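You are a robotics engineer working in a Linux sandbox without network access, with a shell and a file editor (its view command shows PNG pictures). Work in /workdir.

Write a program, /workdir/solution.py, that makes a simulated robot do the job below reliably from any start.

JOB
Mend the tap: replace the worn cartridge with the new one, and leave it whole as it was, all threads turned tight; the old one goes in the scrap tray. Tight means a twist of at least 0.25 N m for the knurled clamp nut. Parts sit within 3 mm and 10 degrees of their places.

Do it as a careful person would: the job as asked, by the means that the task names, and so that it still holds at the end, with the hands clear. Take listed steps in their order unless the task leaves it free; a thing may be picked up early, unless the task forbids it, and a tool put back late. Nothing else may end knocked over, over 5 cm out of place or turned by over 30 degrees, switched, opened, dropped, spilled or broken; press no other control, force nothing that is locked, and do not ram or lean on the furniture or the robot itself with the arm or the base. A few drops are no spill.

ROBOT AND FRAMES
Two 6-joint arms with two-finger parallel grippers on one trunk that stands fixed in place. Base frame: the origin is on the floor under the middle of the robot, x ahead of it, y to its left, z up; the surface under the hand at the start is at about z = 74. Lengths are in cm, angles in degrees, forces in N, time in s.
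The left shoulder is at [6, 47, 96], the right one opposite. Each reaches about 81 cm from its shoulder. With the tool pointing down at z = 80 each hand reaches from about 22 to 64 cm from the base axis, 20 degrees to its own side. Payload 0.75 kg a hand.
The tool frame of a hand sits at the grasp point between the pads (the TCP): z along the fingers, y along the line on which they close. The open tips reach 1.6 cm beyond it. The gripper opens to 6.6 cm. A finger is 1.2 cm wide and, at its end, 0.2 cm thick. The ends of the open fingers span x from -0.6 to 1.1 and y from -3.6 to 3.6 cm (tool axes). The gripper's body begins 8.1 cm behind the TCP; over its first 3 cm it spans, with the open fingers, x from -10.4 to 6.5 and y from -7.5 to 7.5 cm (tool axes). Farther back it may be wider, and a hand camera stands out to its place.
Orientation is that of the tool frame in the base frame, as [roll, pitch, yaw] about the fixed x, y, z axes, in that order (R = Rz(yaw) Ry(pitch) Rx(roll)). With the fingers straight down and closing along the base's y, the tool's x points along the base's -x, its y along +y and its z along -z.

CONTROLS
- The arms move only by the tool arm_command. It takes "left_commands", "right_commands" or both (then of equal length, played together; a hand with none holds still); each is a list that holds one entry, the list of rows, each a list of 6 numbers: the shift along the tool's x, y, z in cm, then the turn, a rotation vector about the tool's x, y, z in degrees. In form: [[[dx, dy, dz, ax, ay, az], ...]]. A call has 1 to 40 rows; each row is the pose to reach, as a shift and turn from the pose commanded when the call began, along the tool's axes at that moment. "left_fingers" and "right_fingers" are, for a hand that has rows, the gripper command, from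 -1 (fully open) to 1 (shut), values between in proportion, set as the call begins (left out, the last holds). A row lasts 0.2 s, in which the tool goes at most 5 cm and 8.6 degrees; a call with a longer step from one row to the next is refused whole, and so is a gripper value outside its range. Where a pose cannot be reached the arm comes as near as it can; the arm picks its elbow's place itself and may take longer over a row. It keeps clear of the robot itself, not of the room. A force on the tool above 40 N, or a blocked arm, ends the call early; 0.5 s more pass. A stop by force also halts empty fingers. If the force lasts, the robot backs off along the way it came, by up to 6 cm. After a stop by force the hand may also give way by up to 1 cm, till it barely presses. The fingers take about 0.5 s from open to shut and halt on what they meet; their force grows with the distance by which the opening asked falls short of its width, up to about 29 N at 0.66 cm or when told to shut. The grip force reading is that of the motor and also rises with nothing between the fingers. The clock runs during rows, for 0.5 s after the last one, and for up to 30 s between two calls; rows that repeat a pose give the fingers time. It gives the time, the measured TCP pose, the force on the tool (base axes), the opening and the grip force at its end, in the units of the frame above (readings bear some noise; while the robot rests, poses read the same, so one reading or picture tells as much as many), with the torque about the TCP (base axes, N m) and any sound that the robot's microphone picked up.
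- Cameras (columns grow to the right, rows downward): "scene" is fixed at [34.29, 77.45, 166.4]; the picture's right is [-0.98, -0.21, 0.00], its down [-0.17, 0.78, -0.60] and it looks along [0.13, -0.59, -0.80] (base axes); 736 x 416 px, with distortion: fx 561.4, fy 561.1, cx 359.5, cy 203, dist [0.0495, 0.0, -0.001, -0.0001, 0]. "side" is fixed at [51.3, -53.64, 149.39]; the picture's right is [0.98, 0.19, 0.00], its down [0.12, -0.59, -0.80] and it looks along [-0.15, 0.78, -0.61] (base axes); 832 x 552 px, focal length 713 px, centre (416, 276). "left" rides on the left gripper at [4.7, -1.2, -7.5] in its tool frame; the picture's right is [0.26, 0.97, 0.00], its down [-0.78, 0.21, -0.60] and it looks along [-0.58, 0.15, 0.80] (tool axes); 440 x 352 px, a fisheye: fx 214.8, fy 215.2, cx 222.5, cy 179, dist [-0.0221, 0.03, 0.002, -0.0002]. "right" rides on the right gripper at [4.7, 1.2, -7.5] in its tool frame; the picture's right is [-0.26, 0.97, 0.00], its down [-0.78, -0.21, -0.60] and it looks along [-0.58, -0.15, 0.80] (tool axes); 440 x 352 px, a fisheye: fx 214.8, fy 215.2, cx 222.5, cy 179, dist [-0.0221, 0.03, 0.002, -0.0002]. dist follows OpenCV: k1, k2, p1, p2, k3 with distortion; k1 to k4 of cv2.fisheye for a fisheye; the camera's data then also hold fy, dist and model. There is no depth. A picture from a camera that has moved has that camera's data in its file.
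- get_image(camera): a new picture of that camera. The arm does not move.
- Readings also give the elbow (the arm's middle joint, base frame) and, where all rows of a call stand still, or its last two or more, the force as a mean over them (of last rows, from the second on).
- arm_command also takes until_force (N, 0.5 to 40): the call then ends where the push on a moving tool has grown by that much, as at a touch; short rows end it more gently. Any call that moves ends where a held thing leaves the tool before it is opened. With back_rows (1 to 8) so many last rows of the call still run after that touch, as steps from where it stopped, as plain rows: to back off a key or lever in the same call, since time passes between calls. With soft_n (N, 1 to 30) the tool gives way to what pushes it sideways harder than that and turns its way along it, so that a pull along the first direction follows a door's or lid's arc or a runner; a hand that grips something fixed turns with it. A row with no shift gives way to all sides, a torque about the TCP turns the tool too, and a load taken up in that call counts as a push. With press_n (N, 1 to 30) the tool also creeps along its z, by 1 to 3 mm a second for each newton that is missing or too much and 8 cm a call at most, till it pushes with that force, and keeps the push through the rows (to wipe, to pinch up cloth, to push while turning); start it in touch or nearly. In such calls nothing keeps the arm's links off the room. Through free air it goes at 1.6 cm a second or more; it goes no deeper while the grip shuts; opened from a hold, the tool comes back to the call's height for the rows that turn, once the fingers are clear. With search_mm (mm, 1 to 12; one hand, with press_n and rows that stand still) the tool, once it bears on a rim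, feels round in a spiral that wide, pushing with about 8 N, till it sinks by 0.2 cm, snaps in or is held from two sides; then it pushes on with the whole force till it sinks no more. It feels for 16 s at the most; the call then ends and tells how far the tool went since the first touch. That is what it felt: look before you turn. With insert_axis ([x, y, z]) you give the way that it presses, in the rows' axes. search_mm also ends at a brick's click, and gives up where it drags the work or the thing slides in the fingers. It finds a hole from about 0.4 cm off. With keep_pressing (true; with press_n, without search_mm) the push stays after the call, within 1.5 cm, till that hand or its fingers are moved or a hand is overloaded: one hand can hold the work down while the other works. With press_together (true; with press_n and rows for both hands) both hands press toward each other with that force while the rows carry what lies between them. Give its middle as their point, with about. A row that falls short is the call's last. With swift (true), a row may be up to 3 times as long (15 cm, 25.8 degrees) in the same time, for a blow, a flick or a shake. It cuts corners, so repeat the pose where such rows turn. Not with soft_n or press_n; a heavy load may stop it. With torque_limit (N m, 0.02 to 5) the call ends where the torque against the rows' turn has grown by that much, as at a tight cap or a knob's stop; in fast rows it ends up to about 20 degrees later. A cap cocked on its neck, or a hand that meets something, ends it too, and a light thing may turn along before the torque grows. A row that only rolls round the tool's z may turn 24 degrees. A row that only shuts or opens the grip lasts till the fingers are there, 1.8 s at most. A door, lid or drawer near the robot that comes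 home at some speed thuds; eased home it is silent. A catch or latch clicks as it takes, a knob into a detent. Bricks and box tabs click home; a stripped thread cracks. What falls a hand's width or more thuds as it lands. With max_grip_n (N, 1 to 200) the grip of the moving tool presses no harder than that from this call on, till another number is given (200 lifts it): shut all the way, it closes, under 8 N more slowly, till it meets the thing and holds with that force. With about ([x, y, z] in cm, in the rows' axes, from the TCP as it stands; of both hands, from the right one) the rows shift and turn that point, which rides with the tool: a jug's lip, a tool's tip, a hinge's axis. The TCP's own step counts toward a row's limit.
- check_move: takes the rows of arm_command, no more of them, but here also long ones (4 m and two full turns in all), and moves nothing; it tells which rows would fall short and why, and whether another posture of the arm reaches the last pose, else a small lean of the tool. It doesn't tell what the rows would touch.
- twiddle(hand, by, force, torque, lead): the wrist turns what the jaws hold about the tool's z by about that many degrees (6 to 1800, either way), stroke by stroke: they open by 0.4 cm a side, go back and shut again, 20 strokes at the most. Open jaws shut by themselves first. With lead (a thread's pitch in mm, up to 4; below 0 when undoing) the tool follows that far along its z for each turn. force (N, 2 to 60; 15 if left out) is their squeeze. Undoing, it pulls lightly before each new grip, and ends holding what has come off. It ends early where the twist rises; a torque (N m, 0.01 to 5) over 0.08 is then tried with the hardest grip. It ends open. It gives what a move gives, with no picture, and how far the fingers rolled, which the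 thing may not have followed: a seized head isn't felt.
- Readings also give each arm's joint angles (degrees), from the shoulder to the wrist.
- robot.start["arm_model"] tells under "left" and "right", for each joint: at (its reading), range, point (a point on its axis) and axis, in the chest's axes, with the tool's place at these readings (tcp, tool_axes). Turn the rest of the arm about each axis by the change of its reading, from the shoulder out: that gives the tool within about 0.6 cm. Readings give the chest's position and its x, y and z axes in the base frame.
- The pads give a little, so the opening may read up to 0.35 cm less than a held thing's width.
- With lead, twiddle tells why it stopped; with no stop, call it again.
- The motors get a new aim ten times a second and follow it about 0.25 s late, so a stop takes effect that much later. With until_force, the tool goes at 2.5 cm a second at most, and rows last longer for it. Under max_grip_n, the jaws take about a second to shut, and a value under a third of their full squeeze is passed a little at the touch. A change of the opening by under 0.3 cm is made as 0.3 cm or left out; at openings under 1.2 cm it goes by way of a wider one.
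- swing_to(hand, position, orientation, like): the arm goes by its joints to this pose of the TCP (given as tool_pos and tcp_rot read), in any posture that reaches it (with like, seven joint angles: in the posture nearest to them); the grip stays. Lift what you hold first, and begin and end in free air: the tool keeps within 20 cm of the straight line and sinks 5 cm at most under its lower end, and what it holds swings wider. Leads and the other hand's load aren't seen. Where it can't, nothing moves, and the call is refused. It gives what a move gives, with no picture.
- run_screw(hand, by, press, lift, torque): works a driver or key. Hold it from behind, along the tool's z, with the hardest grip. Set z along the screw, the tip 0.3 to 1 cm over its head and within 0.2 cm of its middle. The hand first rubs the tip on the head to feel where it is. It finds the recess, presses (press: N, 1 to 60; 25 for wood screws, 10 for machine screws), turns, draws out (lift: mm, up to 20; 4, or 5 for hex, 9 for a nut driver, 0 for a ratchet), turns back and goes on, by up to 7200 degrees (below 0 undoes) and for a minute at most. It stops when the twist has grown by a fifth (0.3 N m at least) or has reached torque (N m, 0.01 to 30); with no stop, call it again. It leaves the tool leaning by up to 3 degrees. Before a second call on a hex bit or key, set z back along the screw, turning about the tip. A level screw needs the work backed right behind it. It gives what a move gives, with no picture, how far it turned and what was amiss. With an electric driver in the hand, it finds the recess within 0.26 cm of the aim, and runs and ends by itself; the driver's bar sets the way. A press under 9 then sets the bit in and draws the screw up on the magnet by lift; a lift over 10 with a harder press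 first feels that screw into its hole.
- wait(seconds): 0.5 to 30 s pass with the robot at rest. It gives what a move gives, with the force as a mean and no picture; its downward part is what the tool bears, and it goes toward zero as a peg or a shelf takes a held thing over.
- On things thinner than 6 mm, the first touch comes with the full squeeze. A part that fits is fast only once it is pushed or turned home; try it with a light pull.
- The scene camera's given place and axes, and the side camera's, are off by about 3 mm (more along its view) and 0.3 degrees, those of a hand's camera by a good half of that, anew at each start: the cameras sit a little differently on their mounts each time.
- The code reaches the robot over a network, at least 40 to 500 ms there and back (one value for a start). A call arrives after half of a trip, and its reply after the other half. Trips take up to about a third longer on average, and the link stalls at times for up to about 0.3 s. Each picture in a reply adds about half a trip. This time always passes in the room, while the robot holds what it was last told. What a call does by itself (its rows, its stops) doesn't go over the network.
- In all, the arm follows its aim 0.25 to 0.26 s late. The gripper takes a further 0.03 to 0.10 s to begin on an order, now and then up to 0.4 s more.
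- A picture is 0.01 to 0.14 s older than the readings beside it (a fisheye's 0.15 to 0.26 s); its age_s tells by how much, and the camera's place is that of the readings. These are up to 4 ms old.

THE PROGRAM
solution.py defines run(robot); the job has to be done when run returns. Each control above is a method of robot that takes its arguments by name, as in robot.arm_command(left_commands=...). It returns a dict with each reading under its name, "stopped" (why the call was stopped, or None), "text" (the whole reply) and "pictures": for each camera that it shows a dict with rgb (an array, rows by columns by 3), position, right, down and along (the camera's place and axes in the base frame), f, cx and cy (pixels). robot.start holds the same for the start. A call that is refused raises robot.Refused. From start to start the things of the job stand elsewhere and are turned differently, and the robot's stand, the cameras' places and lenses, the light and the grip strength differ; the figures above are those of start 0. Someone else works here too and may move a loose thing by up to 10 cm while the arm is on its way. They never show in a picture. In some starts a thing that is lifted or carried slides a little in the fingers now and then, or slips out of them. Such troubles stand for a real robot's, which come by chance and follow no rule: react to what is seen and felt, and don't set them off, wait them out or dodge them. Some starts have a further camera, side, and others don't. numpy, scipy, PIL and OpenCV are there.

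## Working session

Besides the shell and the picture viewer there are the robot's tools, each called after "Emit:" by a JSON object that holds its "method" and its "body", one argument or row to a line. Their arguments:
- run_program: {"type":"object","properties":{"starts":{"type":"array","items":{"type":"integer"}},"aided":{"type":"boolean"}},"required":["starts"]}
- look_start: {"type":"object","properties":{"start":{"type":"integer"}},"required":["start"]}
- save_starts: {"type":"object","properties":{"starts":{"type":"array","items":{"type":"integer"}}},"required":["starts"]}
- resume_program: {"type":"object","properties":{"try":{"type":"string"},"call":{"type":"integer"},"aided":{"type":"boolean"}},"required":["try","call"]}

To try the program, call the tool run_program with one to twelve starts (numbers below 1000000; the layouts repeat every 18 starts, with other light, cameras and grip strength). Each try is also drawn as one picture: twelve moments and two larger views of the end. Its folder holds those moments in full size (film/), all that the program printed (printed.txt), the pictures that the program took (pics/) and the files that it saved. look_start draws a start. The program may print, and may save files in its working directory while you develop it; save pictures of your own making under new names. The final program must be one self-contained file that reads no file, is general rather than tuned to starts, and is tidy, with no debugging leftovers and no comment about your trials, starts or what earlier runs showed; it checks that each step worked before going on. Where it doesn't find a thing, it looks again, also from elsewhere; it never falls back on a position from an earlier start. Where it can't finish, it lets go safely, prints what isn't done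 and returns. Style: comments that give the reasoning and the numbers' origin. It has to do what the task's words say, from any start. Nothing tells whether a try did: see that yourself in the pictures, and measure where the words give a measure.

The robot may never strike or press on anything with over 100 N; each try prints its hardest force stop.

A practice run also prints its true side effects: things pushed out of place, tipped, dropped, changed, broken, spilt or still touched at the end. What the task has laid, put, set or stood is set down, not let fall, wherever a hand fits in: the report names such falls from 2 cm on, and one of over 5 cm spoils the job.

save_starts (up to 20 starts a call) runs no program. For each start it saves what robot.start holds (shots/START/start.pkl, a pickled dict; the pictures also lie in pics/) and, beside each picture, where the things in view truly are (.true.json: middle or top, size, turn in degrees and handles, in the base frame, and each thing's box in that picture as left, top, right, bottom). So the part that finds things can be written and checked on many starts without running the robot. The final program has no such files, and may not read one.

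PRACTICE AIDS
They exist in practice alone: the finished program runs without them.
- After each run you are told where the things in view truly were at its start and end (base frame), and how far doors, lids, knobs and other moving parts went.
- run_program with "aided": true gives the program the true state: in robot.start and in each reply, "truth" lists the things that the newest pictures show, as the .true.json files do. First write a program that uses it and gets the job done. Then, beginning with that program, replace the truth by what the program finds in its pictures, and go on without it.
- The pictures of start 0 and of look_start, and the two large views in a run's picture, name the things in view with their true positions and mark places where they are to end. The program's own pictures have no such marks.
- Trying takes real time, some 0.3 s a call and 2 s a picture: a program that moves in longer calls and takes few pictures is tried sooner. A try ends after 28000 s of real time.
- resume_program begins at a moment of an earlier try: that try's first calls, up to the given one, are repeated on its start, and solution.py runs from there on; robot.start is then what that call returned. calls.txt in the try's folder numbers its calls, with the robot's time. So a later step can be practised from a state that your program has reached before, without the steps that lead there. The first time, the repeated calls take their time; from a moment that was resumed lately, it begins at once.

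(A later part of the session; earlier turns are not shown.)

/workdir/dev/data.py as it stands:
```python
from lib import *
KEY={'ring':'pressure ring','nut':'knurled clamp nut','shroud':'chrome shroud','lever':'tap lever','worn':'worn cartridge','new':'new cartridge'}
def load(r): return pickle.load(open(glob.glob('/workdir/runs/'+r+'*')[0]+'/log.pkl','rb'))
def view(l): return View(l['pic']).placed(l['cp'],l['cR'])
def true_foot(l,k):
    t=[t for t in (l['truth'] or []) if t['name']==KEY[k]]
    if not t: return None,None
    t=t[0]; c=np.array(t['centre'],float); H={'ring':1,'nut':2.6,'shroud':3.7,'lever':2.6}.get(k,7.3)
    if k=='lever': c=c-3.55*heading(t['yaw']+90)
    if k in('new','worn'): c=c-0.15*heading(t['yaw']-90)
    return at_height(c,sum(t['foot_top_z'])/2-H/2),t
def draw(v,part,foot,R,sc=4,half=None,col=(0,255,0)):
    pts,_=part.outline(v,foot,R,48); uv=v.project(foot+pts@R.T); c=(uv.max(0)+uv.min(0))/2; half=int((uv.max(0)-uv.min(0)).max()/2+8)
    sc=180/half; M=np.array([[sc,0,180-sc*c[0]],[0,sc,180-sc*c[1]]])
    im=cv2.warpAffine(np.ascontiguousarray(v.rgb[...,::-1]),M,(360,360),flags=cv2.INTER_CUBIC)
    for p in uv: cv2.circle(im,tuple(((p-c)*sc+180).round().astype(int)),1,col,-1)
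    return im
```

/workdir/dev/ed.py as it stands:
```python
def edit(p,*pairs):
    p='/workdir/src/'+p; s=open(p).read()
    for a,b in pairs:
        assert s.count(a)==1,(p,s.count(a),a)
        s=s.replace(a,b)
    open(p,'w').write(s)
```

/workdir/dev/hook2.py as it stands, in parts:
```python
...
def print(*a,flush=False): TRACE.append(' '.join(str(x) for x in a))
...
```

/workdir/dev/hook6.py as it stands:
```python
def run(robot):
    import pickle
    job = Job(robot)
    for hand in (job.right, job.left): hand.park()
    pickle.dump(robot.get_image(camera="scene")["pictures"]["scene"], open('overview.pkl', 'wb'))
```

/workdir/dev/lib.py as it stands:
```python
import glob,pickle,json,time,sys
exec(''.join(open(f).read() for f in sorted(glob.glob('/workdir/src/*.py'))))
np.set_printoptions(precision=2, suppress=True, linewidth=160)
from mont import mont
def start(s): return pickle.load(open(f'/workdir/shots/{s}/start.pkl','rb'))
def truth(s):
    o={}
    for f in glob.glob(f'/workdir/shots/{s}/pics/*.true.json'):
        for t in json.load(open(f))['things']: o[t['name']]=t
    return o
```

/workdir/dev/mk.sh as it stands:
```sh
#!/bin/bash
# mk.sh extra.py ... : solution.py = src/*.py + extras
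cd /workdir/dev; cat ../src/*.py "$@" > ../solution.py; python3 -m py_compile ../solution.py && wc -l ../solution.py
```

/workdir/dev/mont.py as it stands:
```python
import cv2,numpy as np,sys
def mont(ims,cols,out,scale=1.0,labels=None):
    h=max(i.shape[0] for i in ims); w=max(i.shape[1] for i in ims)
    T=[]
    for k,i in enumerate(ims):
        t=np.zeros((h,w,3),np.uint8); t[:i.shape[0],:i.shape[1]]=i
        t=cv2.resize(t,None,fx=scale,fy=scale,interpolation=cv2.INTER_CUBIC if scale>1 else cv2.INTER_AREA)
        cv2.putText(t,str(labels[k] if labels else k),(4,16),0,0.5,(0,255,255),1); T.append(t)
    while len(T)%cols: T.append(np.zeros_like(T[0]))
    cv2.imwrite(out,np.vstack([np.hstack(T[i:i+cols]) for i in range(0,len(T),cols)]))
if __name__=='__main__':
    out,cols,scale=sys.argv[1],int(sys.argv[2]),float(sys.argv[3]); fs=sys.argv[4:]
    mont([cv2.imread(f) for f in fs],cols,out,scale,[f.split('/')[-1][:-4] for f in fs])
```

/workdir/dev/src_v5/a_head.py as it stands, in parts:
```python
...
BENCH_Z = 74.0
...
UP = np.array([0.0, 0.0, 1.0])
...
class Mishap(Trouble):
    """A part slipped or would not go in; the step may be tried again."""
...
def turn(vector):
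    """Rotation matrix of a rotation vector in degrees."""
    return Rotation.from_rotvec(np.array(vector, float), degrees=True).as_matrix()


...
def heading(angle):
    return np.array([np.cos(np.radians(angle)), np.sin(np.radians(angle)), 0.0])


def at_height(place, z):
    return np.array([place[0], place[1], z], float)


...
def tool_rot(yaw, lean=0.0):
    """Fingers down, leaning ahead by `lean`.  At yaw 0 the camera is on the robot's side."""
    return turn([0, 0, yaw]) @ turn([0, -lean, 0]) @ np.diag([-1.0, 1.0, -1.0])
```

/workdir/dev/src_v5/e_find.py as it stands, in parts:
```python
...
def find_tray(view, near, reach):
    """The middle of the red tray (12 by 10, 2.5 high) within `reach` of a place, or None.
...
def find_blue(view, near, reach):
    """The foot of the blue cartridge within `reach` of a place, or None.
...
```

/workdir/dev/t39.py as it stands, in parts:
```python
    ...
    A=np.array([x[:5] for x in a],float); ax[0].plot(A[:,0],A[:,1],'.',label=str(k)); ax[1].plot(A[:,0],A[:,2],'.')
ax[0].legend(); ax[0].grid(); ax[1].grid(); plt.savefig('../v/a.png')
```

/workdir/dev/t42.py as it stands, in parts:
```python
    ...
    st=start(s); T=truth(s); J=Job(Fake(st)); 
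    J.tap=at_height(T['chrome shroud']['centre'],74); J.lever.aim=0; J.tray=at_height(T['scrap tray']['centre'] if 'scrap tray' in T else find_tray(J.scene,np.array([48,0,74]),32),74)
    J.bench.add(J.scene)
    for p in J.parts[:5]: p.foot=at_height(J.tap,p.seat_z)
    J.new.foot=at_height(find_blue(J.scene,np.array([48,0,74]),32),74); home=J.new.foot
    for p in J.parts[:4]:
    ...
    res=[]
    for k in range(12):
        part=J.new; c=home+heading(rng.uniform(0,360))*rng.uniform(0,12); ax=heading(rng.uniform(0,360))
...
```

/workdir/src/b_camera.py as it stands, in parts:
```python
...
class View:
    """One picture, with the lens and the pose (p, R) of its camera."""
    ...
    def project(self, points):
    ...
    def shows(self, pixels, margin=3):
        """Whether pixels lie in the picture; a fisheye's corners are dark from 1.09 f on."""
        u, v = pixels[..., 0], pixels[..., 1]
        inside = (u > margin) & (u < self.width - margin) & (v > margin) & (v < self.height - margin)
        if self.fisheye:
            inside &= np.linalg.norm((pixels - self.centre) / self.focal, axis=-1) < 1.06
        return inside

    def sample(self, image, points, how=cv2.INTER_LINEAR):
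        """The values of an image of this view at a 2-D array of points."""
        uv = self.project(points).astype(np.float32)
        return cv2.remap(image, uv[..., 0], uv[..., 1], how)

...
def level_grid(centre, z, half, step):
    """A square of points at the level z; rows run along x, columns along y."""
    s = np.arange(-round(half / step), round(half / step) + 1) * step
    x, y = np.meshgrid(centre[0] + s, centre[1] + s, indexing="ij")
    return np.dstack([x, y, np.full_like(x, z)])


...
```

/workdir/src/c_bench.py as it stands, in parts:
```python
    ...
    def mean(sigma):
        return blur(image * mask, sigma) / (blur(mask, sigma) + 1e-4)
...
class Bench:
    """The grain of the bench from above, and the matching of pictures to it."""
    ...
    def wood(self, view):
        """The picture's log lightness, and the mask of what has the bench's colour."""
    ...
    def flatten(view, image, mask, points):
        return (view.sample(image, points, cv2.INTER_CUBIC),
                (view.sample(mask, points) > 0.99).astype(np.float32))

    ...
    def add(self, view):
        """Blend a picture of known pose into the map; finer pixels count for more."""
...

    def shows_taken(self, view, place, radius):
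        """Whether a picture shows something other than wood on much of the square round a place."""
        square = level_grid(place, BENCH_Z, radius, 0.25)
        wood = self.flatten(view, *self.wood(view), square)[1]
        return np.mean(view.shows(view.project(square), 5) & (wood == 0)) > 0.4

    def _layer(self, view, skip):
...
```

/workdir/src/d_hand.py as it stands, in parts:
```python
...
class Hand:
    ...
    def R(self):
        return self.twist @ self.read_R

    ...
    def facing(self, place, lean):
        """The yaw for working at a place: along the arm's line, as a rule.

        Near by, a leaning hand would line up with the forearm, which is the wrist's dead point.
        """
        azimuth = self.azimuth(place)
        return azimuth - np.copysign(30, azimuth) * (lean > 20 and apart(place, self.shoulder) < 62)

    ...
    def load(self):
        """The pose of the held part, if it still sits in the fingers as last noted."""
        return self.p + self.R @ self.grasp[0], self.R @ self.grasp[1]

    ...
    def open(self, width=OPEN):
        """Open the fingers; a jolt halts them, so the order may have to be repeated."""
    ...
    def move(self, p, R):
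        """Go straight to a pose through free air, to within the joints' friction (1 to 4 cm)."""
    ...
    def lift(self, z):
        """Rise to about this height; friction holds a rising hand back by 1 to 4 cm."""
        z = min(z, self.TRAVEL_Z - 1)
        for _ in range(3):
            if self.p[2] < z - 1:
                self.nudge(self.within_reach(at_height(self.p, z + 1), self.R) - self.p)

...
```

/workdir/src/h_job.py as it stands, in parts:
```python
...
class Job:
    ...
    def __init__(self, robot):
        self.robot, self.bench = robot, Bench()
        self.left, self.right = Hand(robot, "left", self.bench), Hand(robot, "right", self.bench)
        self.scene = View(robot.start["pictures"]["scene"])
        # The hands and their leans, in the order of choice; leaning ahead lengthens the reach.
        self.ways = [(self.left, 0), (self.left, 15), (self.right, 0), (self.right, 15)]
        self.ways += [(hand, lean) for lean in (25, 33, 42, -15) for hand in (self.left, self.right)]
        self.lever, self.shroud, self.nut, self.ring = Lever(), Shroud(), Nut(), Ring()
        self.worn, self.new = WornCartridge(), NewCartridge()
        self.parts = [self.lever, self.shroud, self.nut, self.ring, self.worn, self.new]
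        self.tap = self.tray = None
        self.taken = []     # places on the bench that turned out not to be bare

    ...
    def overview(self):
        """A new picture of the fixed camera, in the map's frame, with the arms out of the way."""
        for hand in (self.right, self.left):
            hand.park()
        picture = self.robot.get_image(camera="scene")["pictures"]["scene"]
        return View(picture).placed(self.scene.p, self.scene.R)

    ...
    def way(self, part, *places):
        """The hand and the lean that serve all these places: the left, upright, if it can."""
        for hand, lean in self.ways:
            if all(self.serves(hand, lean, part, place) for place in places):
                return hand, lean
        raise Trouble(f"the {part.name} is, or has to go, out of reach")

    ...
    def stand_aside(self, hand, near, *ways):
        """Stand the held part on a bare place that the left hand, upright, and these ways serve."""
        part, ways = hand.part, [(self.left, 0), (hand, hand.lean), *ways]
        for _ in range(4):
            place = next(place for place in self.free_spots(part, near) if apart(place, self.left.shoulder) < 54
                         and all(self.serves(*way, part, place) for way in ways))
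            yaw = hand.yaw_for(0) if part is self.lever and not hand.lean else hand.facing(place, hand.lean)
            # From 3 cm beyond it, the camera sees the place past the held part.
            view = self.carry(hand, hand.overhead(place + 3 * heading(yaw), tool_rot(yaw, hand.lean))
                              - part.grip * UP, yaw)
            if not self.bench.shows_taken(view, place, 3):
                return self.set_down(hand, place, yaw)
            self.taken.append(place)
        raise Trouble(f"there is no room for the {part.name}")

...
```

```bash
cd /workdir/dev && python3 - <<'E'
from ed import edit
edit('h_job.py',
("""        for hand, lean in self.ways:
            fingers = tool_rot(hand.facing(part.foot, lean), lean)[:, 2]
            side = 1 if heading(hand.azimuth(part.foot)) @ part.R[:, 2] > 0 else -1
""","""        for (hand, lean), off in itertools.product(self.ways, (0, 15, 30)):
            azimuth = hand.azimuth(part.foot)
            fingers = tool_rot(hand.facing(part.foot, lean) - np.copysign(off, azimuth), lean)[:, 2]
            side = 1 if heading(azimuth) @ part.R[:, 2] > 0 else -1
"""))
s=open('t42.py').read()
s=s.replace("J.bench.add(J.scene)\n","J.bench.add(J.scene); ov=View(pickle.load(open(glob.glob('../runs/03[45]_start%d/overview.pkl'%s)[0],'rb'))); J.bench.add(ov)\n")
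s=s.replace("find_blue(J.scene,","find_blue(ov,").replace("find_tray(J.scene,","find_tray(ov,").replace("home=J.new.foot","home=J.new.foot; P=J.bench.points; J.bench.weight[np.hypot(P[...,0]-home[0],P[...,1]-home[1]+3.5)<7.5]+=1e-6")
s=s.replace("range(12)","range(10)")
open('t42.py','w').write(s)
E
time python3 t42.py
```

```text
0 [34.75 -4.75] [37.2 12.4] l15(28,-8) r0(42,-2) l15(30,-6) r0(40,-8) l15(36,-4) l0(38,-2) l0(30,-2) l0(38,-2) l15(28,-8) r0(44,-4)
1 [46.  9.] [46.9 -8.2] l0(40,2) l0(44,4) l0(32,12) l0(42,8) l0(44,4) l15(46,6) l0(46,6) l25(42,6)
2 [37.   0.5] [47.9 -2.5] l0(32,0) l0(32,-0) l0(36,14) l0(36,14) l0(30,4) l0(28,4) l0(30,4) l0(30,8) l0(34,-2)
3 [60.75  6.5 ] [41.4 -5.4] BAD[ 71,1 s out of reach] BAD[ 68,-2 s out of reach] BAD[ 68,16 s out of reach] l42(36,8) r42(36,8) l25(36,8) BAD[ 69,9 s out of reach] BAD[ 69,8 s out of reach] r42(36,8) BAD[ 70,11 s out of reach]
4 [38.75 -3.25] [52.  -6.2] BAD[l0 36,1  new cartridge] BAD[l0 36,-4  new cartridge] BAD[l15 41,-5  new cartridge] BAD[l0 37,4  new cartridge] r0(42,-14) BAD[l0 30,2  new cartridge] BAD[l15 43,-4  new cartridge] BAD[l15 30,-9  new cartridge] BAD[l0 30,3  new cartridge] r0(38,-4)
5 [57.75 -3.5 ] [ 52.5 -20.4] r42(40,-10) r15(52,-6) r33(48,-6) r42(54,-6) r15(46,-2) r33(46,-4) r33(48,-8) r42(40,-10) r33(56,-6) BAD[ 68,-6 s out of reach]
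6 [54.5  4. ] [45.3 -6.5] l25(50,8) l0(48,8) l15(50,8) l25(42,8) l25(44,8) l33(50,8) l15(50,8) l25(44,8)
7 [47.   -5.25] [ 51.  -17.6] r15(44,-6) r0(46,-6) r0(46,-6) r15(44,-2) r0(40,-10) r0(46,-6) l15(38,-0) l25(42,-2)
8 [35.75 -2.5 ] [ 50.75 -17.88] l15(30,6) l0(28,0) l15(28,-0) l15(30,2) l15(30,2) l0(28,-0) r0(40,-10) l0(30,2) l0(30,2) l0(30,2)
9 [ 46.75 -19.75] [49.6 -5.9] r0(46,-30) r0(44,-26) r0(46,-24) r0(52,-18) r0(50,-20) r0(46,-20) r0(48,-22) r0(56,-18) r0(38,-18) r0(52,-20)
10 [54.   -5.75] [ 54.4 -19. ] r25(44,-12) r0(40,-8) r15(48,-6) l42(44,-2) r42(50,-4) l15(38,-2) r15(46,-10) r15(48,-8)
11 [58.   11.25] [47.  -2.1] l25(30,6) l25(30,6) l25(30,2) l15(30,6) l25(32,-2) l25(30,6) BAD[ 62,17 s out of reach] l15(30,6) l25(30,6)
12 [35.25 -0.75] [53.5  7.1] l15(38,-4) l0(32,0) l0(30,-2) l0(42,2) l0(38,12) l0(38,-2) l0(28,-2) l0(38,6) r0(44,-10) l0(28,4)
13 [42.    0.25] [54.1  2. ] r0(46,-8) BAD[l15 42,-1  new cartridge] BAD[l0 40,2  new cartridge] BAD[l0 42,0  new cartridge] l15(42,-0) BAD[l0 45,6  new cartridge] r0(42,-10) r15(48,-10)Traceback (most recent call last):
  File "/workdir/dev/t42.py", line 10, in <module>
    J.new.foot=at_height(find_blue(ov,np.array([48,0,74]),32),74); home=J.new.foot; P=J.bench.points; J.bench.weight[np.hypot(P[...,0]-home[0],P[...,1]-home[1]+3.5)<7.5]+=1e-6
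               ~~~~~~~~~^^^^^^^^^^^^^^^^^^^^^^^^^^^^^^^^^^^^^^^^^
  File "<string>", line 78, in at_height
TypeError: 'NoneType' object is not subscriptable

real	0m27.948s
user	0m27.255s
sys	0m0.947s
```

```bash
cd /workdir/dev && cat > t43.py <<'E'
from lib import *
ims=[]
for s in (4,13,0):
    B=Bench(); st=start(s); B.add(View(st['pictures']['scene'])); ov=View(pickle.load(open(glob.glob('../runs/03[45]_start%d/overview.pkl'%s)[0],'rb'))); B.add(ov)
    im=ov.sample(np.ascontiguousarray(ov.rgb[...,::-1]),B.points).copy(); im[B.weight==0]//=3; im[B.weight==0,1]+=80
    for x in range(20,90,10):
        for y in range(-40,80,10): cv2.circle(im,(int((y+44)*8),int((x-16)*8)),3,(255,255,255),-1)
    cv2.putText(im,'(30,0)',(int(44*8),int(14*8)),0,.6,(0,0,255),2)
    ims.append(im[:480])
cv2.imwrite('../v/a.png',np.vstack(ims))
E
python3 t43.py
```

```text
(no output)
```

View /workdir/v/a.png

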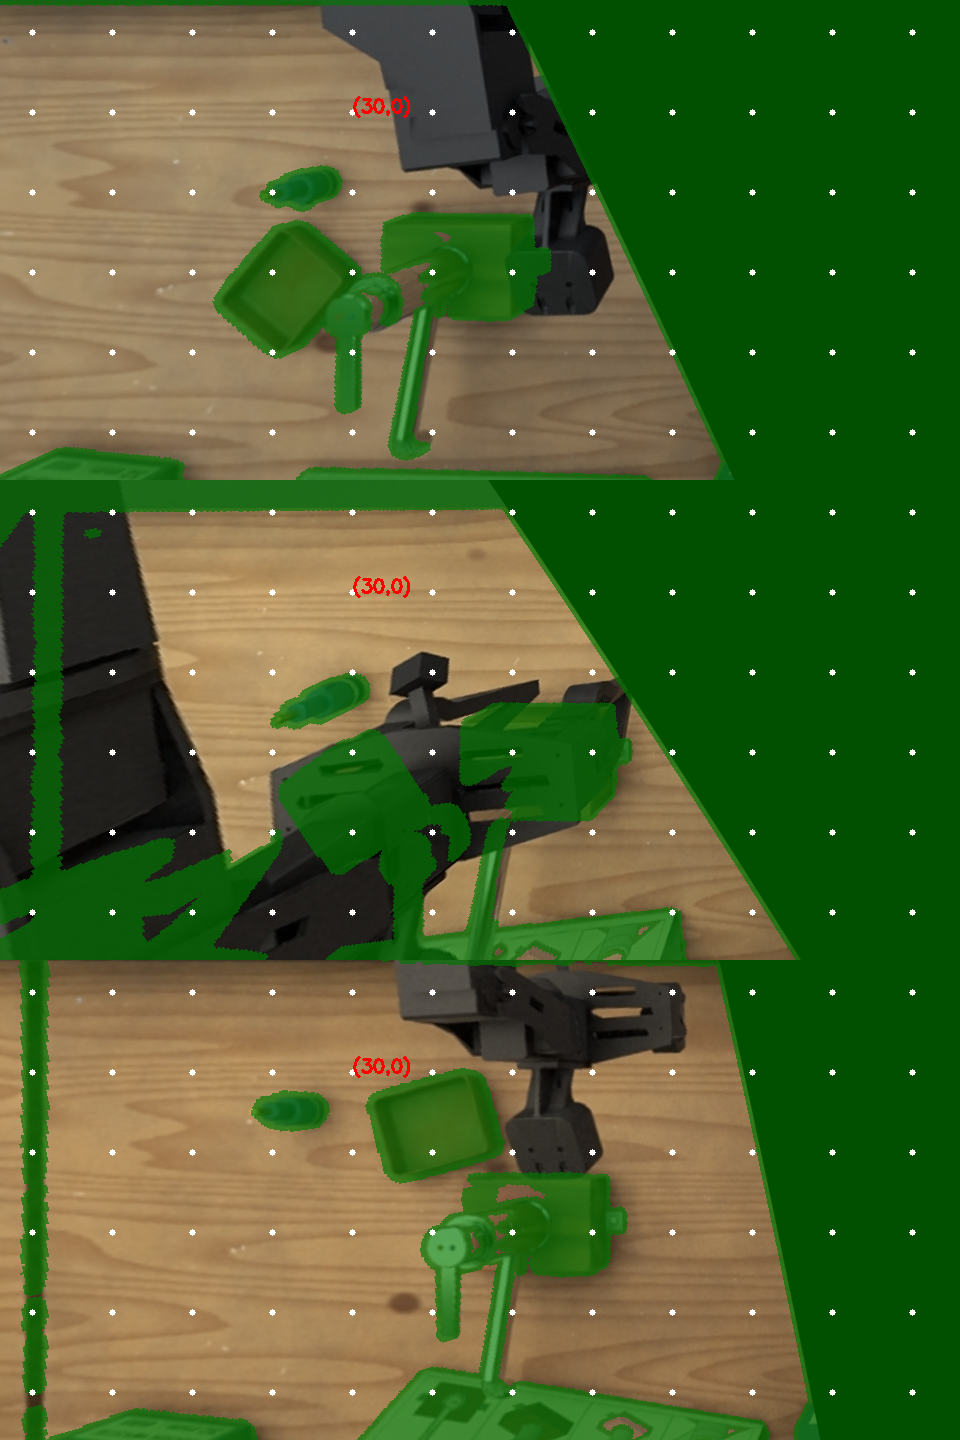

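```bash
cd /workdir/dev && cat > hook7.py <<'E'


# practice only: drop the new cartridge askew twice, to exercise the recovery
_pick=Job.pick_up; LOST=[]
def pick_up(self,part,*places):
    hand=_pick(self,part,*places)
    if part is not self.new or len(LOST)>=2: return hand
    LOST.append(1); rng=np.random.default_rng(int(self.robot.start['left_tool_pos'][0]*1000)+len(LOST))
    hand.lift(BENCH_Z+rng.uniform(11,16)); p,R,q=hand.p,hand.R,hand.joints; rp,rR=hand.read_p,hand.read_R
    # tip the fingers back toward upright or sideways: away from the wrist's dead point
    az=hand.azimuth(p); ax=heading(az+90+rng.uniform(-70,70))
    hand.move(p,turn(rng.uniform(28,40)*ax)@R); part.foot=at_height(hand.load()[0],BENCH_Z); hand.open()
    hand.move(p+2*UP,R)
    raise Mishap('test loss of '+part.name)
Job.pick_up=pick_up
_steps=Job.steps
Job.steps=lambda self: list(_steps(self))[:8]
E
./mk.sh hook.py hook2.py hook7.py
```

```text
1854 ../solution.py
```

Emit:
{"method": "run_program", "body": {
  "starts": [0,1,4,5,6,7,9,10,11,13,15,16],
  "aided": true
}}

```text
start 0: the program ran to its end; ended at 671 s after 298 calls; force stops 0; side effects: none; picture: runs/036_start0/film.png
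truly, at the start (base frame, cm): new cartridge middle [35.6, -4.1, 77.6], turned 40.0 degrees; chrome shroud middle [49.0, 25.0, 87.0], turned -90.0 degrees; tap lever middle [52.6, 25.0, 90.2], turned -90.0 degrees; mixer scrap top [37.2, 12.4, 74.4], turned -74.0 degrees; scrap tray middle [37.2, 12.4, 75.2], turned -74.0 degrees
truly, at the end (base frame, cm): new cartridge middle [48.9, 25.0, 87.0], turned -91.0 degrees; pressure ring middle [34.3, 32.4, 74.5], turned 179.0 degrees; knurled clamp nut middle [30.1, 42.3, 75.3], turned -78.0 degrees; chrome shroud middle [40.3, 52.5, 75.9], turned -146.0 degrees; tap lever middle [43.7, 42.5, 75.3], turned -92.0 degrees; worn cartridge middle [37.3, 12.4, 78.0], turned 160.0 degrees; mixer scrap top [37.2, 12.4, 74.4], turned -74.0 degrees
test loss of new cartridge; trying again
test loss of new cartridge; trying again
the new cartridge has fallen over; trying again
The tap is mended, and the worn cartridge is in the scrap tray.

start 1: the program ran to its end; ended at 484 s after 262 calls; force stops 0; side effects: none; picture: runs/036_start1/film.png
truly, at the start (base frame, cm): new cartridge middle [45.5, 9.1, 77.6], turned -112.0 degrees; chrome shroud middle [54.0, 20.0, 87.0], turned -90.0 degrees; tap lever middle [57.6, 20.0, 90.2], turned -90.0 degrees; mixer scrap top [46.9, -8.2, 74.4], turned -70.0 degrees; scrap tray middle [46.9, -8.2, 75.2], turned -70.0 degrees
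truly, at the end (base frame, cm): new cartridge middle [53.9, 20.0, 87.0], turned -88.0 degrees; pressure ring middle [39.6, 27.3, 74.5], turned 179.0 degrees; knurled clamp nut middle [35.5, 37.7, 75.3], turned -82.0 degrees; chrome shroud middle [45.5, 47.7, 75.9], turned -150.0 degrees; tap lever middle [49.0, 37.7, 75.3], turned -90.0 degrees; worn cartridge middle [47.1, -7.9, 78.0], turned 136.0 degrees; mixer scrap top [46.9, -8.2, 74.4], turned -70.0 degrees
test loss of new cartridge; trying again
test loss of new cartridge; trying again
The tap is mended, and the worn cartridge is in the scrap tray.

start 4: the program ran to its end; ended at 750 s after 382 calls; force stops 0; side effects: none; picture: runs/036_start4/film.png
truly, at the start (base frame, cm): new cartridge middle [39.7, -3.1, 77.6], turned 104.0 degrees; chrome shroud middle [49.0, 15.0, 87.0], turned -90.0 degrees; tap lever middle [52.6, 15.0, 90.2], turned -90.0 degrees; mixer scrap top [52.0, -6.2, 74.4], turned 140.0 degrees; scrap tray middle [52.0, -6.2, 75.2], turned 140.0 degrees
truly, at the end (base frame, cm): new cartridge middle [48.9, 15.0, 87.0], turned -89.0 degrees; pressure ring middle [50.7, 42.4, 74.5], turned -149.0 degrees; knurled clamp nut middle [34.5, 22.3, 75.3], turned -100.0 degrees; chrome shroud middle [40.6, 42.5, 75.9], turned -151.0 degrees; tap lever middle [44.0, 32.4, 75.3], turned -90.0 degrees; worn cartridge middle [52.5, -5.4, 78.0], turned 142.0 degrees; mixer scrap top [52.0, -6.2, 74.4], turned 140.0 degrees
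test loss of new cartridge; trying again
the new cartridge has fallen over; trying again
test loss of new cartridge; trying again
the new cartridge has fallen over; trying again
The tap is mended, and the worn cartridge is in the scrap tray.

start 5: the program ran to its end; ended at 658 s after 352 calls; force stops 0; side effects: none; picture: runs/036_start5/film.png
truly, at the start (base frame, cm): new cartridge middle [58.1, -3.1, 77.6], turned 28.0 degrees; chrome shroud middle [49.0, 15.0, 87.0], turned -90.0 degrees; tap lever middle [52.6, 15.0, 90.2], turned -90.0 degrees; mixer scrap top [52.5, -20.4, 74.4], turned -103.0 degrees; scrap tray middle [52.5, -20.4, 75.2], turned -103.0 degrees
truly, at the end (base frame, cm): new cartridge middle [48.9, 15.0, 87.0], turned -90.0 degrees; pressure ring middle [43.9, 44.2, 74.5], turned -149.0 degrees; knurled clamp nut middle [33.9, 40.0, 75.3], turned -75.0 degrees; chrome shroud middle [33.7, 28.0, 75.9], turned -177.0 degrees; tap lever middle [45.5, 34.3, 75.3], turned -89.0 degrees; worn cartridge middle [52.5, -20.7, 78.0], turned 129.0 degrees; mixer scrap top [52.1, -21.2, 74.4], turned -104.0 degrees
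test loss of new cartridge; trying again
the new cartridge has fallen over; trying again
test loss of new cartridge; trying again
The tap is mended, and the worn cartridge is in the scrap tray.

start 6: the program ran to its end; ended at 670 s after 318 calls; force stops 0; side effects: none; picture: runs/036_start6/film.png
truly, at the start (base frame, cm): new cartridge middle [54.3, 4.8, 77.6], turned -84.0 degrees; chrome shroud middle [49.0, 25.0, 87.0], turned -90.0 degrees; tap lever middle [52.6, 25.0, 90.2], turned -90.0 degrees; mixer scrap top [45.3, -6.5, 74.4], turned -152.0 degrees; scrap tray middle [45.3, -6.5, 75.2], turned -152.0 degrees
truly, at the end (base frame, cm): new cartridge middle [48.8, 25.0, 87.0], turned -88.0 degrees; pressure ring middle [44.3, 52.8, 74.5], turned -149.0 degrees; knurled clamp nut middle [33.8, 36.5, 75.3], turned -88.0 degrees; chrome shroud middle [34.1, 48.8, 75.9], turned -151.0 degrees; tap lever middle [45.5, 42.3, 75.3], turned -91.0 degrees; worn cartridge middle [45.6, -6.2, 78.0], turned 137.0 degrees; mixer scrap top [45.3, -6.5, 74.4], turned -153.0 degrees
test loss of new cartridge; trying again
test loss of new cartridge; trying again
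the new cartridge has fallen over; trying again
The tap is mended, and the worn cartridge is in the scrap tray.

start 7: the program ran to its end; ended at 835 s after 354 calls; force stops 0; side effects: none; picture: runs/036_start7/film.png
truly, at the start (base frame, cm): new cartridge middle [47.9, -4.9, 77.6], turned -100.0 degrees; chrome shroud middle [49.0, 15.0, 87.0], turned -90.0 degrees; tap lever middle [52.6, 15.0, 90.2], turned -90.0 degrees; mixer scrap top [51.0, -17.6, 74.4], turned -101.0 degrees; scrap tray middle [51.0, -17.6, 75.2], turned -101.0 degrees
truly, at the end (base frame, cm): new cartridge middle [33.2, 1.8, 77.6], turned 44.0 degrees; pressure ring middle [34.7, 22.2, 74.5], turned 178.0 degrees; knurled clamp nut middle [30.4, 32.5, 75.3], turned -99.0 degrees; chrome shroud middle [40.6, 42.6, 75.9], turned -151.0 degrees; tap lever middle [43.9, 32.5, 75.3], turned -89.0 degrees; worn cartridge middle [51.1, -17.5, 78.0], turned 133.0 degrees; mixer scrap top [51.0, -17.6, 74.4], turned -101.0 degrees
test loss of new cartridge; trying again
test loss of new cartridge; trying again
the new cartridge has fallen over; trying again
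the new cartridge slipped; trying again
Stopped: there is no room for the new cartridge.  Not done: fitting the new cartridge.

start 9: the program ran to its end; ended at 639 s after 341 calls; force stops 0; side effects: none; picture: runs/036_start9/film.png
truly, at the start (base frame, cm): new cartridge middle [46.9, -19.4, 77.6], turned -151.0 degrees; chrome shroud middle [49.0, 15.0, 87.0], turned -90.0 degrees; tap lever middle [52.6, 15.0, 90.2], turned -90.0 degrees; mixer scrap top [49.6, -5.9, 74.4], turned 120.0 degrees; scrap tray middle [49.6, -5.9, 75.2], turned 120.0 degrees
truly, at the end (base frame, cm): new cartridge middle [48.9, 15.0, 87.0], turned -92.0 degrees; pressure ring middle [45.7, 42.0, 74.5], turned -152.0 degrees; knurled clamp nut middle [31.7, 29.8, 75.3], turned -100.0 degrees; chrome shroud middle [35.8, 39.9, 75.9], turned -158.0 degrees; tap lever middle [45.2, 32.0, 75.3], turned -90.0 degrees; worn cartridge middle [49.3, -6.0, 78.0], turned 144.0 degrees; mixer scrap top [49.6, -5.9, 74.4], turned 120.0 degrees
test loss of new cartridge; trying again
the new cartridge has fallen over; trying again
test loss of new cartridge; trying again
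The tap is mended, and the worn cartridge is in the scrap tray.

start 10: the program ran to its end; ended at 630 s after 301 calls; force stops 0; side effects: none; picture: runs/036_start10/film.png
truly, at the start (base frame, cm): new cartridge middle [55.1, -5.8, 77.6], turned -132.0 degrees; chrome shroud middle [49.0, 15.0, 87.0], turned -90.0 degrees; tap lever middle [52.6, 15.0, 90.2], turned -90.0 degrees; mixer scrap top [54.4, -19.0, 74.4], turned -94.0 degrees; scrap tray middle [54.4, -19.0, 75.2], turned -94.0 degrees
truly, at the end (base frame, cm): new cartridge middle [33.9, 1.2, 77.6], turned 66.0 degrees; pressure ring middle [30.6, 35.2, 74.5], turned -169.0 degrees; knurled clamp nut middle [40.5, 43.3, 75.3], turned -68.0 degrees; chrome shroud middle [35.0, 24.9, 75.9], turned 179.0 degrees; tap lever middle [44.3, 33.2, 75.3], turned -92.0 degrees; worn cartridge middle [54.6, -18.5, 78.0], turned 129.0 degrees; mixer scrap top [54.4, -19.0, 74.4], turned -94.0 degrees
test loss of new cartridge; trying again
the new cartridge has fallen over; trying again
test loss of new cartridge; trying again
Stopped: there is no room for the new cartridge.  Not done: fitting the new cartridge.

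start 11: the program ran to its end; ended at 862 s after 461 calls; force stops 0; side effects: none; picture: runs/036_start11/film.png
truly, at the start (base frame, cm): new cartridge middle [58.3, 11.7, 77.6], turned -111.0 degrees; chrome shroud middle [49.0, 25.0, 87.0], turned -90.0 degrees; tap lever middle [52.6, 25.0, 90.2], turned -90.0 degrees; mixer scrap top [47.0, -2.1, 74.4], turned -79.0 degrees; scrap tray middle [47.0, -2.1, 75.2], turned -79.0 degrees
truly, at the end (base frame, cm): new cartridge middle [48.9, 25.0, 87.0], turned -91.0 degrees; pressure ring middle [52.2, 51.0, 74.5], turned -152.0 degrees; knurled clamp nut middle [34.1, 32.5, 75.3], turned -95.0 degrees; chrome shroud middle [40.5, 53.0, 75.9], turned -144.0 degrees; tap lever middle [43.5, 42.8, 75.3], turned -90.0 degrees; worn cartridge middle [47.3, -1.4, 78.0], turned 145.0 degrees; mixer scrap top [47.0, -2.1, 74.4], turned -79.0 degrees
the new cartridge slipped; trying again
the new cartridge has fallen over; trying again
test loss of new cartridge; trying again
the new cartridge has fallen over; trying again
test loss of new cartridge; trying again
the new cartridge has fallen over; trying again
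The tap is mended, and the worn cartridge is in the scrap tray.

start 13: the program ran to its end; ended at 612 s after 328 calls; force stops 0; side effects: none; picture: runs/036_start13/film.png
truly, at the start (base frame, cm): new cartridge middle [41.4, 0.0, 77.6], turned -100.0 degrees; chrome shroud middle [49.0, 25.0, 87.0], turned -90.0 degrees; tap lever middle [52.6, 25.0, 90.2], turned -90.0 degrees; mixer scrap top [54.1, 2.0, 74.4], turned -145.0 degrees; scrap tray middle [54.1, 2.0, 75.2], turned -145.0 degrees
truly, at the end (base frame, cm): new cartridge middle [48.9, 25.0, 86.9], turned -89.0 degrees; pressure ring middle [57.9, 39.8, 74.5], turned -160.0 degrees; knurled clamp nut middle [45.5, 54.1, 75.3], turned -75.0 degrees; chrome shroud middle [35.5, 52.1, 75.9], turned -144.0 degrees; tap lever middle [45.0, 44.1, 75.3], turned -90.0 degrees; mixer scrap top [54.1, 2.0, 74.4], turned -145.0 degrees
test loss of new cartridge; trying again
test loss of new cartridge; trying again
the new cartridge has fallen over; trying again
The tap is mended, and the worn cartridge is in the scrap tray.

start 15: the program ran to its end; ended at 505 s after 265 calls; force stops 0; side effects: none; picture: runs/036_start15/film.png
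truly, at the start (base frame, cm): new cartridge middle [40.1, 6.0, 77.6], turned 96.0 degrees; chrome shroud middle [54.0, 25.0, 87.0], turned -90.0 degrees; tap lever middle [57.6, 25.0, 90.2], turned -90.0 degrees; mixer scrap top [52.1, 4.0, 74.4], turned 174.0 degrees; scrap tray middle [52.1, 4.0, 75.2], turned 174.0 degrees
truly, at the end (base frame, cm): new cartridge middle [53.8, 25.0, 87.0], turned -91.0 degrees; pressure ring middle [58.3, 51.6, 74.5], turned -157.0 degrees; knurled clamp nut middle [48.4, 53.4, 75.3], turned -62.0 degrees; chrome shroud middle [38.2, 49.2, 75.9], turned -153.0 degrees; tap lever middle [49.5, 43.3, 75.3], turned -92.0 degrees; worn cartridge middle [52.3, 3.8, 78.0], turned 161.0 degrees; mixer scrap top [52.1, 4.0, 74.4], turned 174.0 degrees
test loss of new cartridge; trying again
test loss of new cartridge; trying again
The tap is mended, and the worn cartridge is in the scrap tray.

start 16: the program ran to its end; ended at 512 s after 268 calls; force stops 0; side effects: none; picture: runs/036_start16/film.png
truly, at the start (base frame, cm): new cartridge middle [37.7, 3.1, 77.6], turned -140.0 degrees; chrome shroud middle [49.0, 15.0, 87.0], turned -90.0 degrees; tap lever middle [52.6, 15.0, 90.2], turned -90.0 degrees; mixer scrap top [54.5, -9.6, 74.4], turned -91.0 degrees; scrap tray middle [54.5, -9.6, 75.2], turned -91.0 degrees
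truly, at the end (base frame, cm): new cartridge middle [48.9, 15.0, 87.0], turned -89.0 degrees; pressure ring middle [46.0, 42.2, 74.5], turned -153.0 degrees; knurled clamp nut middle [31.7, 30.1, 75.3], turned -94.0 degrees; chrome shroud middle [36.2, 40.0, 75.9], turned -157.0 degrees; tap lever middle [45.4, 32.1, 75.3], turned -90.0 degrees; worn cartridge middle [55.1, -9.0, 78.0], turned 129.0 degrees; mixer scrap top [54.5, -9.6, 74.4], turned -91.0 degrees
test loss of new cartridge; trying again
test loss of new cartridge; trying again
The tap is mended, and the worn cartridge is in the scrap tray.
```

```bash
cd /workdir/dev; for s in 7 10; do echo "=== $s"; tail -32 ../runs/036_start$s/trace.txt | cut -c1-165; done
```

```text
=== 7
    lying 33 new cart q 0.78 [ 40.38 -11.17  75.74] head -139 T [40.7, -10.9] y-49 t90 z73.1
    press 3   5s d [ 0.03  0.05 -3.62] F [-0.4 -1.9  7.9] | anchored d [-0.02 -0.02  0.  ] F [ 5.3  4.3 -0.1] foot [49.05 -8.43 75.79] w 2.05
> take_lying new cartridge n 251 t 566 wall 641
    lying 34 new cart q 0.85 [45.41 -8.14 75.76] head 170 T [45.8, -7.8] y-100 t90 z73.1
    lying 35 new cart q 0.83 [45.4  -8.16 75.75] head 170 T [45.8, -7.8] y-100 t90 z73.1
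   STOP 269 stopped in row 5 (left hand): the held thing left the tool
the new cartridge slipped; trying again
> recover new cartridge n 269 t 613 wall 688
> pick_up new cartridge n 272 t 619 wall 692
> stand_up new cartridge n 272 t 619 wall 692
> take_lying new cartridge n 276 t 632 wall 703
    lying 36 new cart q 0.81 [44.91 -7.96 75.76] head 172 T [45.3, -7.5] y-98 t90 z73.2
    lying 37 new cart q 0.80 [44.92 -7.93 75.74] head 172 T [45.3, -7.5] y-98 t90 z73.2
    press 3   5s d [ 0.21  0.24 -2.73] F [-2.5 -3.   7.4] | anchored d [-0.01  0.    0.01] F [6.8 6.6 0.8] foot [50.87 -6.41 75.78] w 2.05
> take_lying new cartridge n 300 t 685 wall 758
    lying 38 new cart q 0.81 [47.24 -5.96 75.75] head 173 T [47.7, -5.6] y-98 t90 z73.1
    lying 39 new cart q 0.76 [47.23 -5.97 75.76] head 173 T [47.7, -5.6] y-98 t90 z73.1
    press 3   5s d [-0.03  0.12 -5.15] F [-3.   5.4  1.4] | anchored d [ 0.    0.01 -0.05] F [ 3.  -5.2 -2.2] foot [46.28 -6.36 73.96] w 2.05
    fit 40 new cart q 0.83 [46.74 -6.   74.02] d [0.46 0.36 0.02] tilt 0.3 yaw -179.6 T [47.1, -5.9] y27 t0 z74.0
    fit 41 new cart q 0.72 [46.74 -5.88 74.04] d [-0.    0.12  0.02] tilt 0.9 yaw -179.6 T [47.1, -5.9] y27 t0 z74.0
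    grip right 0 calls 8 w 2.05 j6 0 held [0.02 0.02 4.88] F [-5.7 -4.6  0.3]
> stand_aside new cartridge n 341 t 787 wall 852
    fit 42 new cart q 0.67 [32.95  1.84 91.15] d [ 0.02 -0.05  0.04] tilt 2.2 yaw -165.3 T [33.2, 1.8] y42 t1 z91.0
    fit 42 new cart q 0.70 [32.95  1.84 91.22] d [ 0.02 -0.04  0.11] tilt 2.7 yaw -165.3 T [33.2, 1.8] y42 t1 z91.0
Stopped: there is no room for the new cartridge.  Not done: fitting the new cartridge.
> leave n 345 t 794 wall 863
> recover new cartridge n 345 t 794 wall 863
> stand_aside new cartridge n 345 t 794 wall 863
    press 3   11s d [-0.05 -0.1  -8.29] F [3.4 5.3 0.7] | anchored d [-0.06 -0.12 -0.2 ] F [3.1 7.  0.3] foot [32.81  1.56 82.66] w 2.05
    press 3   8s d [ 0.06  0.1  -6.52] F [0.7 0.9 0.2] | anchored d [-0.03 -0.05 -0.04] F [ 3.2  5.1 -1.3] foot [32.89  1.68 76.1 ] w 2.05
    press 3   8s d [ 0.11  0.16 -1.97] F [-0.9 -1.7  4.7] | anchored d [-0.02 -0.08 -0.01] F [3.2 4.2 4.2] foot [33.02  1.82 74.12] w 2.05
wall 899 {'arm_command': (287, 748), 'swing_to': (21, 33), 'get_image': (46, 51)}
=== 10
the new cartridge has fallen over; trying again
> recover new cartridge n 204 t 428 wall 501
> pick_up new cartridge n 205 t 432 wall 504
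> stand_up new cartridge n 205 t 432 wall 504
> take_lying new cartridge n 207 t 439 wall 510
    lying 30 new cart q 0.86 [47.19 -8.7  75.78] head -153 T [48.0, -9.5] y-63 t90 z73.2
    lying 31 new cart q 0.85 [47.16 -8.71 75.79] head -153 T [48.0, -9.5] y-63 t90 z73.2
    press 3   5s d [ 0.31  0.31 -3.71] F [-3.  -3.3  6.5] | anchored d [0.   0.01 0.  ] F [ 8.1  6.4 -0.3] foot [53.42 -5.63 75.85] w 2.06
> take_lying new cartridge n 231 t 488 wall 569
    lying 32 new cart q 0.83 [49.96 -4.96 75.73] head 179 T [50.8, -5.8] y-91 t90 z73.1
    lying 33 new cart q 0.88 [49.95 -4.96 75.75] head 179 T [50.8, -5.8] y-91 t90 z73.1
    press 3   5s d [-0.06 -0.22 -3.74] F [-4.5 -5.1  5.8] | anchored d [-0.01  0.01  0.01] F [ 2.4  4.2 -2.3] foot [48.13 -6.21 73.89] w 2.04
    fit 34 new cart q 0.83 [48.42 -6.06 74.02] d [0.28 0.15 0.02] tilt 0.5 yaw -177.0 T [49.2, -7.1] y48 t0 z74.0
    fit 35 new cart q 0.54 [48.44 -6.06 74.01] d [ 0.03 -0.   -0.01] tilt 0.4 yaw -177.0 T [49.2, -7.1] y48 t0 z74.0
    grip right 15 calls 8 w 2.06 j6 -0 held [ 1.52 -0.01  5.34] F [0.9 0.9 0.7]
test loss of new cartridge; trying again
> recover new cartridge n 273 t 564 wall 653
> pick_up new cartridge n 275 t 567 wall 655
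    fit 36 new cart q 0.83 [47.66 -6.57 74.02] d [0.2  0.56 0.02] tilt 0.5 yaw -177.0 T [48.5, -7.7] y48 t0 z74.0
    fit 37 new cart q 0.71 [47.71 -6.48 74.03] d [0.04 0.09 0.01] tilt 0.8 yaw -177.0 T [48.5, -7.7] y48 t0 z74.0
    grip right 0 calls 9 w 2.04 j6 -1 held [ 0.16 -0.    5.39] F [-4.1 -3.2  2.2]
> stand_aside new cartridge n 288 t 584 wall 672
    fit 38 new cart q 0.68 [33.12  1.84 91.69] d [0.04 0.01 0.01] tilt 2.0 yaw -159.6 T [33.7, 0.7] y66 t1 z91.7
    fit 38 new cart q 0.69 [33.19  1.94 91.79] d [0.12 0.11 0.1 ] tilt 3.5 yaw -159.6 T [33.7, 0.7] y66 t1 z91.7
Stopped: there is no room for the new cartridge.  Not done: fitting the new cartridge.
> leave n 292 t 590 wall 683
> recover new cartridge n 292 t 590 wall 683
> stand_aside new cartridge n 292 t 590 wall 683
    press 3   10s d [ 0.1   0.11 -7.72] F [1.3 3.4 1.2] | anchored d [-0.06 -0.1  -0.01] F [ 0.1  0.5 -1.8] foot [33.15  1.82 83.96] w 2.04
    press 3   8s d [ 0.04  0.07 -6.7 ] F [0.4 0.8 0.9] | anchored d [-0.09 -0.07 -0.12] F [ 3.1  4.9 -1. ] foot [33.12  1.89 77.14] w 2.04
    press 3   8s d [ 0.21  0.27 -3.19] F [0.8 0.6 5.2] | anchored d [-0.02 -0.02  0.  ] F [3.8 7.3 3.1] foot [33.37  2.24 73.95] w 2.04
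wall 724 {'arm_command': (242, 598), 'swing_to': (18, 24), 'get_image': (41, 44)}
```

```bash
cd /workdir/dev && cat > t44.py <<'E'
from data import *
ims=[]; B=Bench()
for r,i in (('036_start7',42),('036_start10',38)):
    l=load(r)[i]; v=view(l); im=np.ascontiguousarray(v.rgb[...,::-1]).copy(); m=B.wood(v)[1]
    im[m==0,1]=np.minimum(255,im[m==0,1].astype(int)+70)
    im=cv2.resize(im,None,fx=2,fy=2)
    for pl in ((30,0),(32,0),(30,-2)):
        sq=level_grid(pl,74,3,1); print(r,pl,B.shows_taken(v,np.array([*pl,74.]),3))
    for uv in v.project(level_grid((32,0),74,3,1).reshape(-1,3)): cv2.circle(im,tuple((uv*2).astype(int)),2,(0,0,255),-1)
    ims.append(im)
cv2.imwrite('../v/a.png',np.hstack(ims))
E
python3 t44.py
```

```text
036_start7 (30, 0) False
036_start7 (32, 0) False
036_start7 (30, -2) False
036_start10 (30, 0) False
036_start10 (32, 0) False
036_start10 (30, -2) False
```

View /workdir/v/a.png

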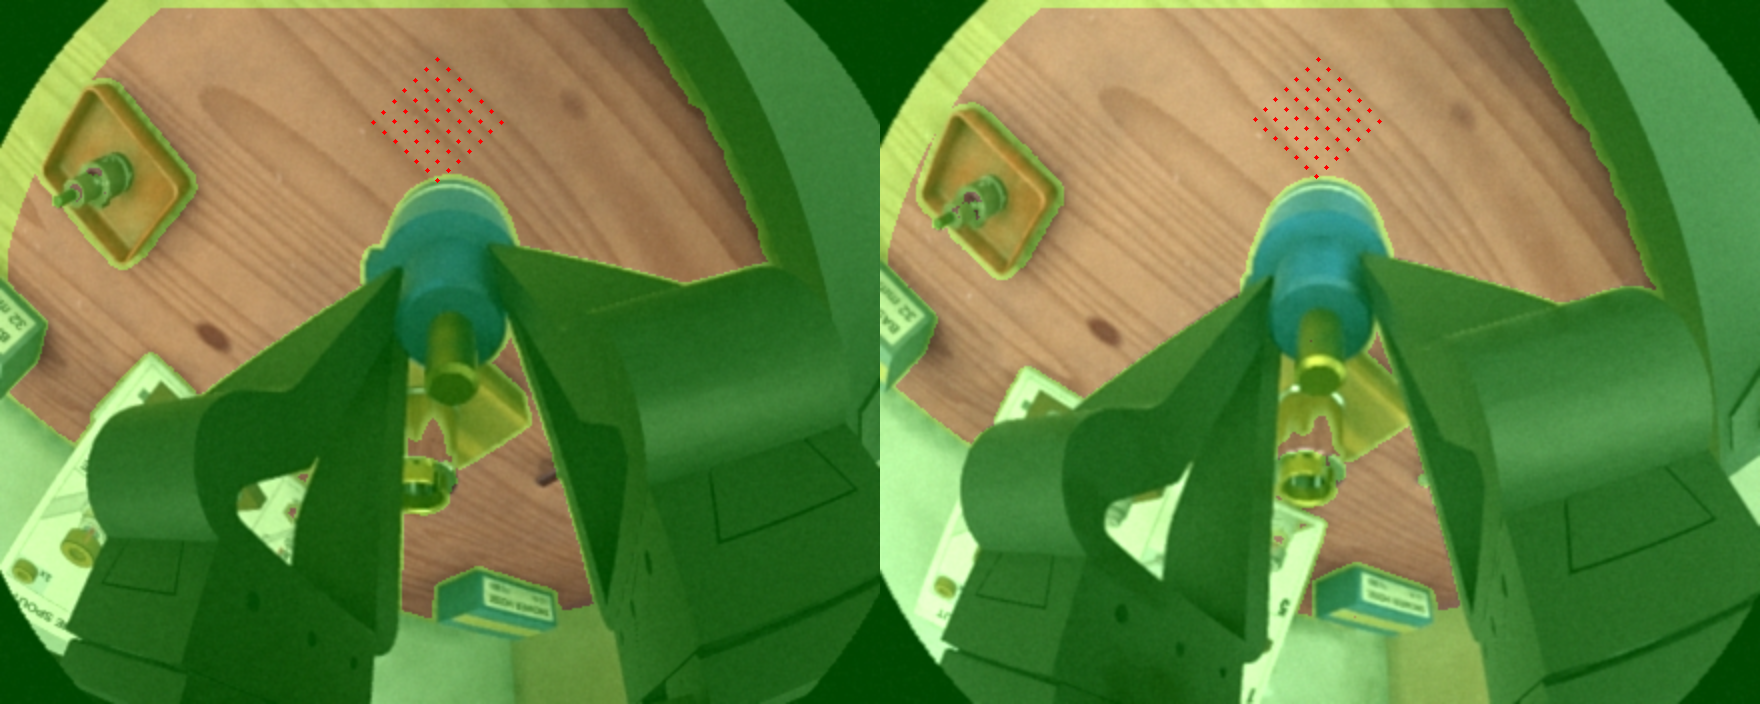

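```bash
cd /workdir/dev && python3 - <<'E'
from ed import edit
edit('c_bench.py',
("""    def shows_taken(self, view, place, radius):
        \"\"\"Whether a picture shows something other than wood on much of the square round a place.\"\"\"
        square = level_grid(place, BENCH_Z, radius, 0.25)
        wood = self.flatten(view, *self.wood(view), square)[1]
        return np.mean(view.shows(view.project(square), 5) & (wood == 0)) > 0.4
""","""    def shows_taken(self, view, place, rows):
        \"\"\"Whether a picture's top rows show something other than wood on much of 6 by 6 cm.\"\"\"
        square = level_grid(place, BENCH_Z, 3, 0.25)
        pixels, wood = view.project(square), self.flatten(view, *self.wood(view), square)[1]
        return np.mean(view.shows(pixels, 5) & (pixels[..., 1] < rows) & (wood == 0)) > 0.4
"""))
edit('h_job.py',
("""            if not self.bench.shows_taken(view, place, 3):
""","""            if not self.bench.shows_taken(view, place, view.project(part.foot + 2.2 * hand.R[:, 0])[1]):
"""),
("""            # From 3 cm beyond it, the camera sees the place past the held part.
""","""            # From 3 cm beyond it, the camera sees the place in the rows above the held part.
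"""),
("""        self.ways = [(self.left, 0), (self.left, 15), (self.right, 0), (self.right, 15)]
        self.ways += [(hand, lean) for lean in (25, 33, 42, -15) for hand in (self.left, self.right)]
""","""        self.ways = [(self.left, 0)] + [(hand, lean) for lean in (15, 25, 33, 42, 0, -15)
                                        for hand in (self.left, self.right)]
"""))
E
cat > t45.py <<'E'
from data import *
B=Bench()
for r,i in (('036_start7',42),('036_start10',38)):
    l=load(r)[i]; v=view(l); f=l['fits'][-1][7]; rows=v.project(f+2.2*l['R'][:,0])[1]
    print(rows,[(B.shows_taken(v,np.array([*pl,74.]),999),B.shows_taken(v,np.array([*pl,74.]),rows)) for pl in ((34,2),(34,4),(32,4),(36,2),(51,-18))])
E
python3 t45.py; python3 rs.py 036 | grep -vE "^\s+(fit|lying)|^>|test loss|fallen" | cut -c1-170 | head -70
```

```text
84.99687964503393 [(np.False_, np.False_), (np.True_, np.False_), (np.False_, np.False_), (np.True_, np.False_), (np.True_, np.True_)]
87.59634183736146 [(np.False_, np.False_), (np.True_, np.False_), (np.False_, np.False_), (np.False_, np.False_), (np.True_, np.True_)]
===== 036_start0
===== 036_start1
===== 036_start10
Stopped: there is no room for the new cartridge.  Not done: fitting the new cartridge.
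===== 036_start11
   STOP 192 stopped in row 3 (left hand): the held thing left the tool
the new cartridge slipped; trying again
===== 036_start13
    tray None T [54.1, 2.0] y-145 t0 z74.0
===== 036_start15
    tray None T [52.1, 4.0] y174 t0 z74.0
===== 036_start16
    tray None T [54.5, -9.6] y-91 t0 z74.0
    mark 176.0 clarity 0.1
===== 036_start4
===== 036_start5
===== 036_start6
===== 036_start7
   STOP 269 stopped in row 5 (left hand): the held thing left the tool
the new cartridge slipped; trying again
Stopped: there is no room for the new cartridge.  Not done: fitting the new cartridge.
===== 036_start9
```

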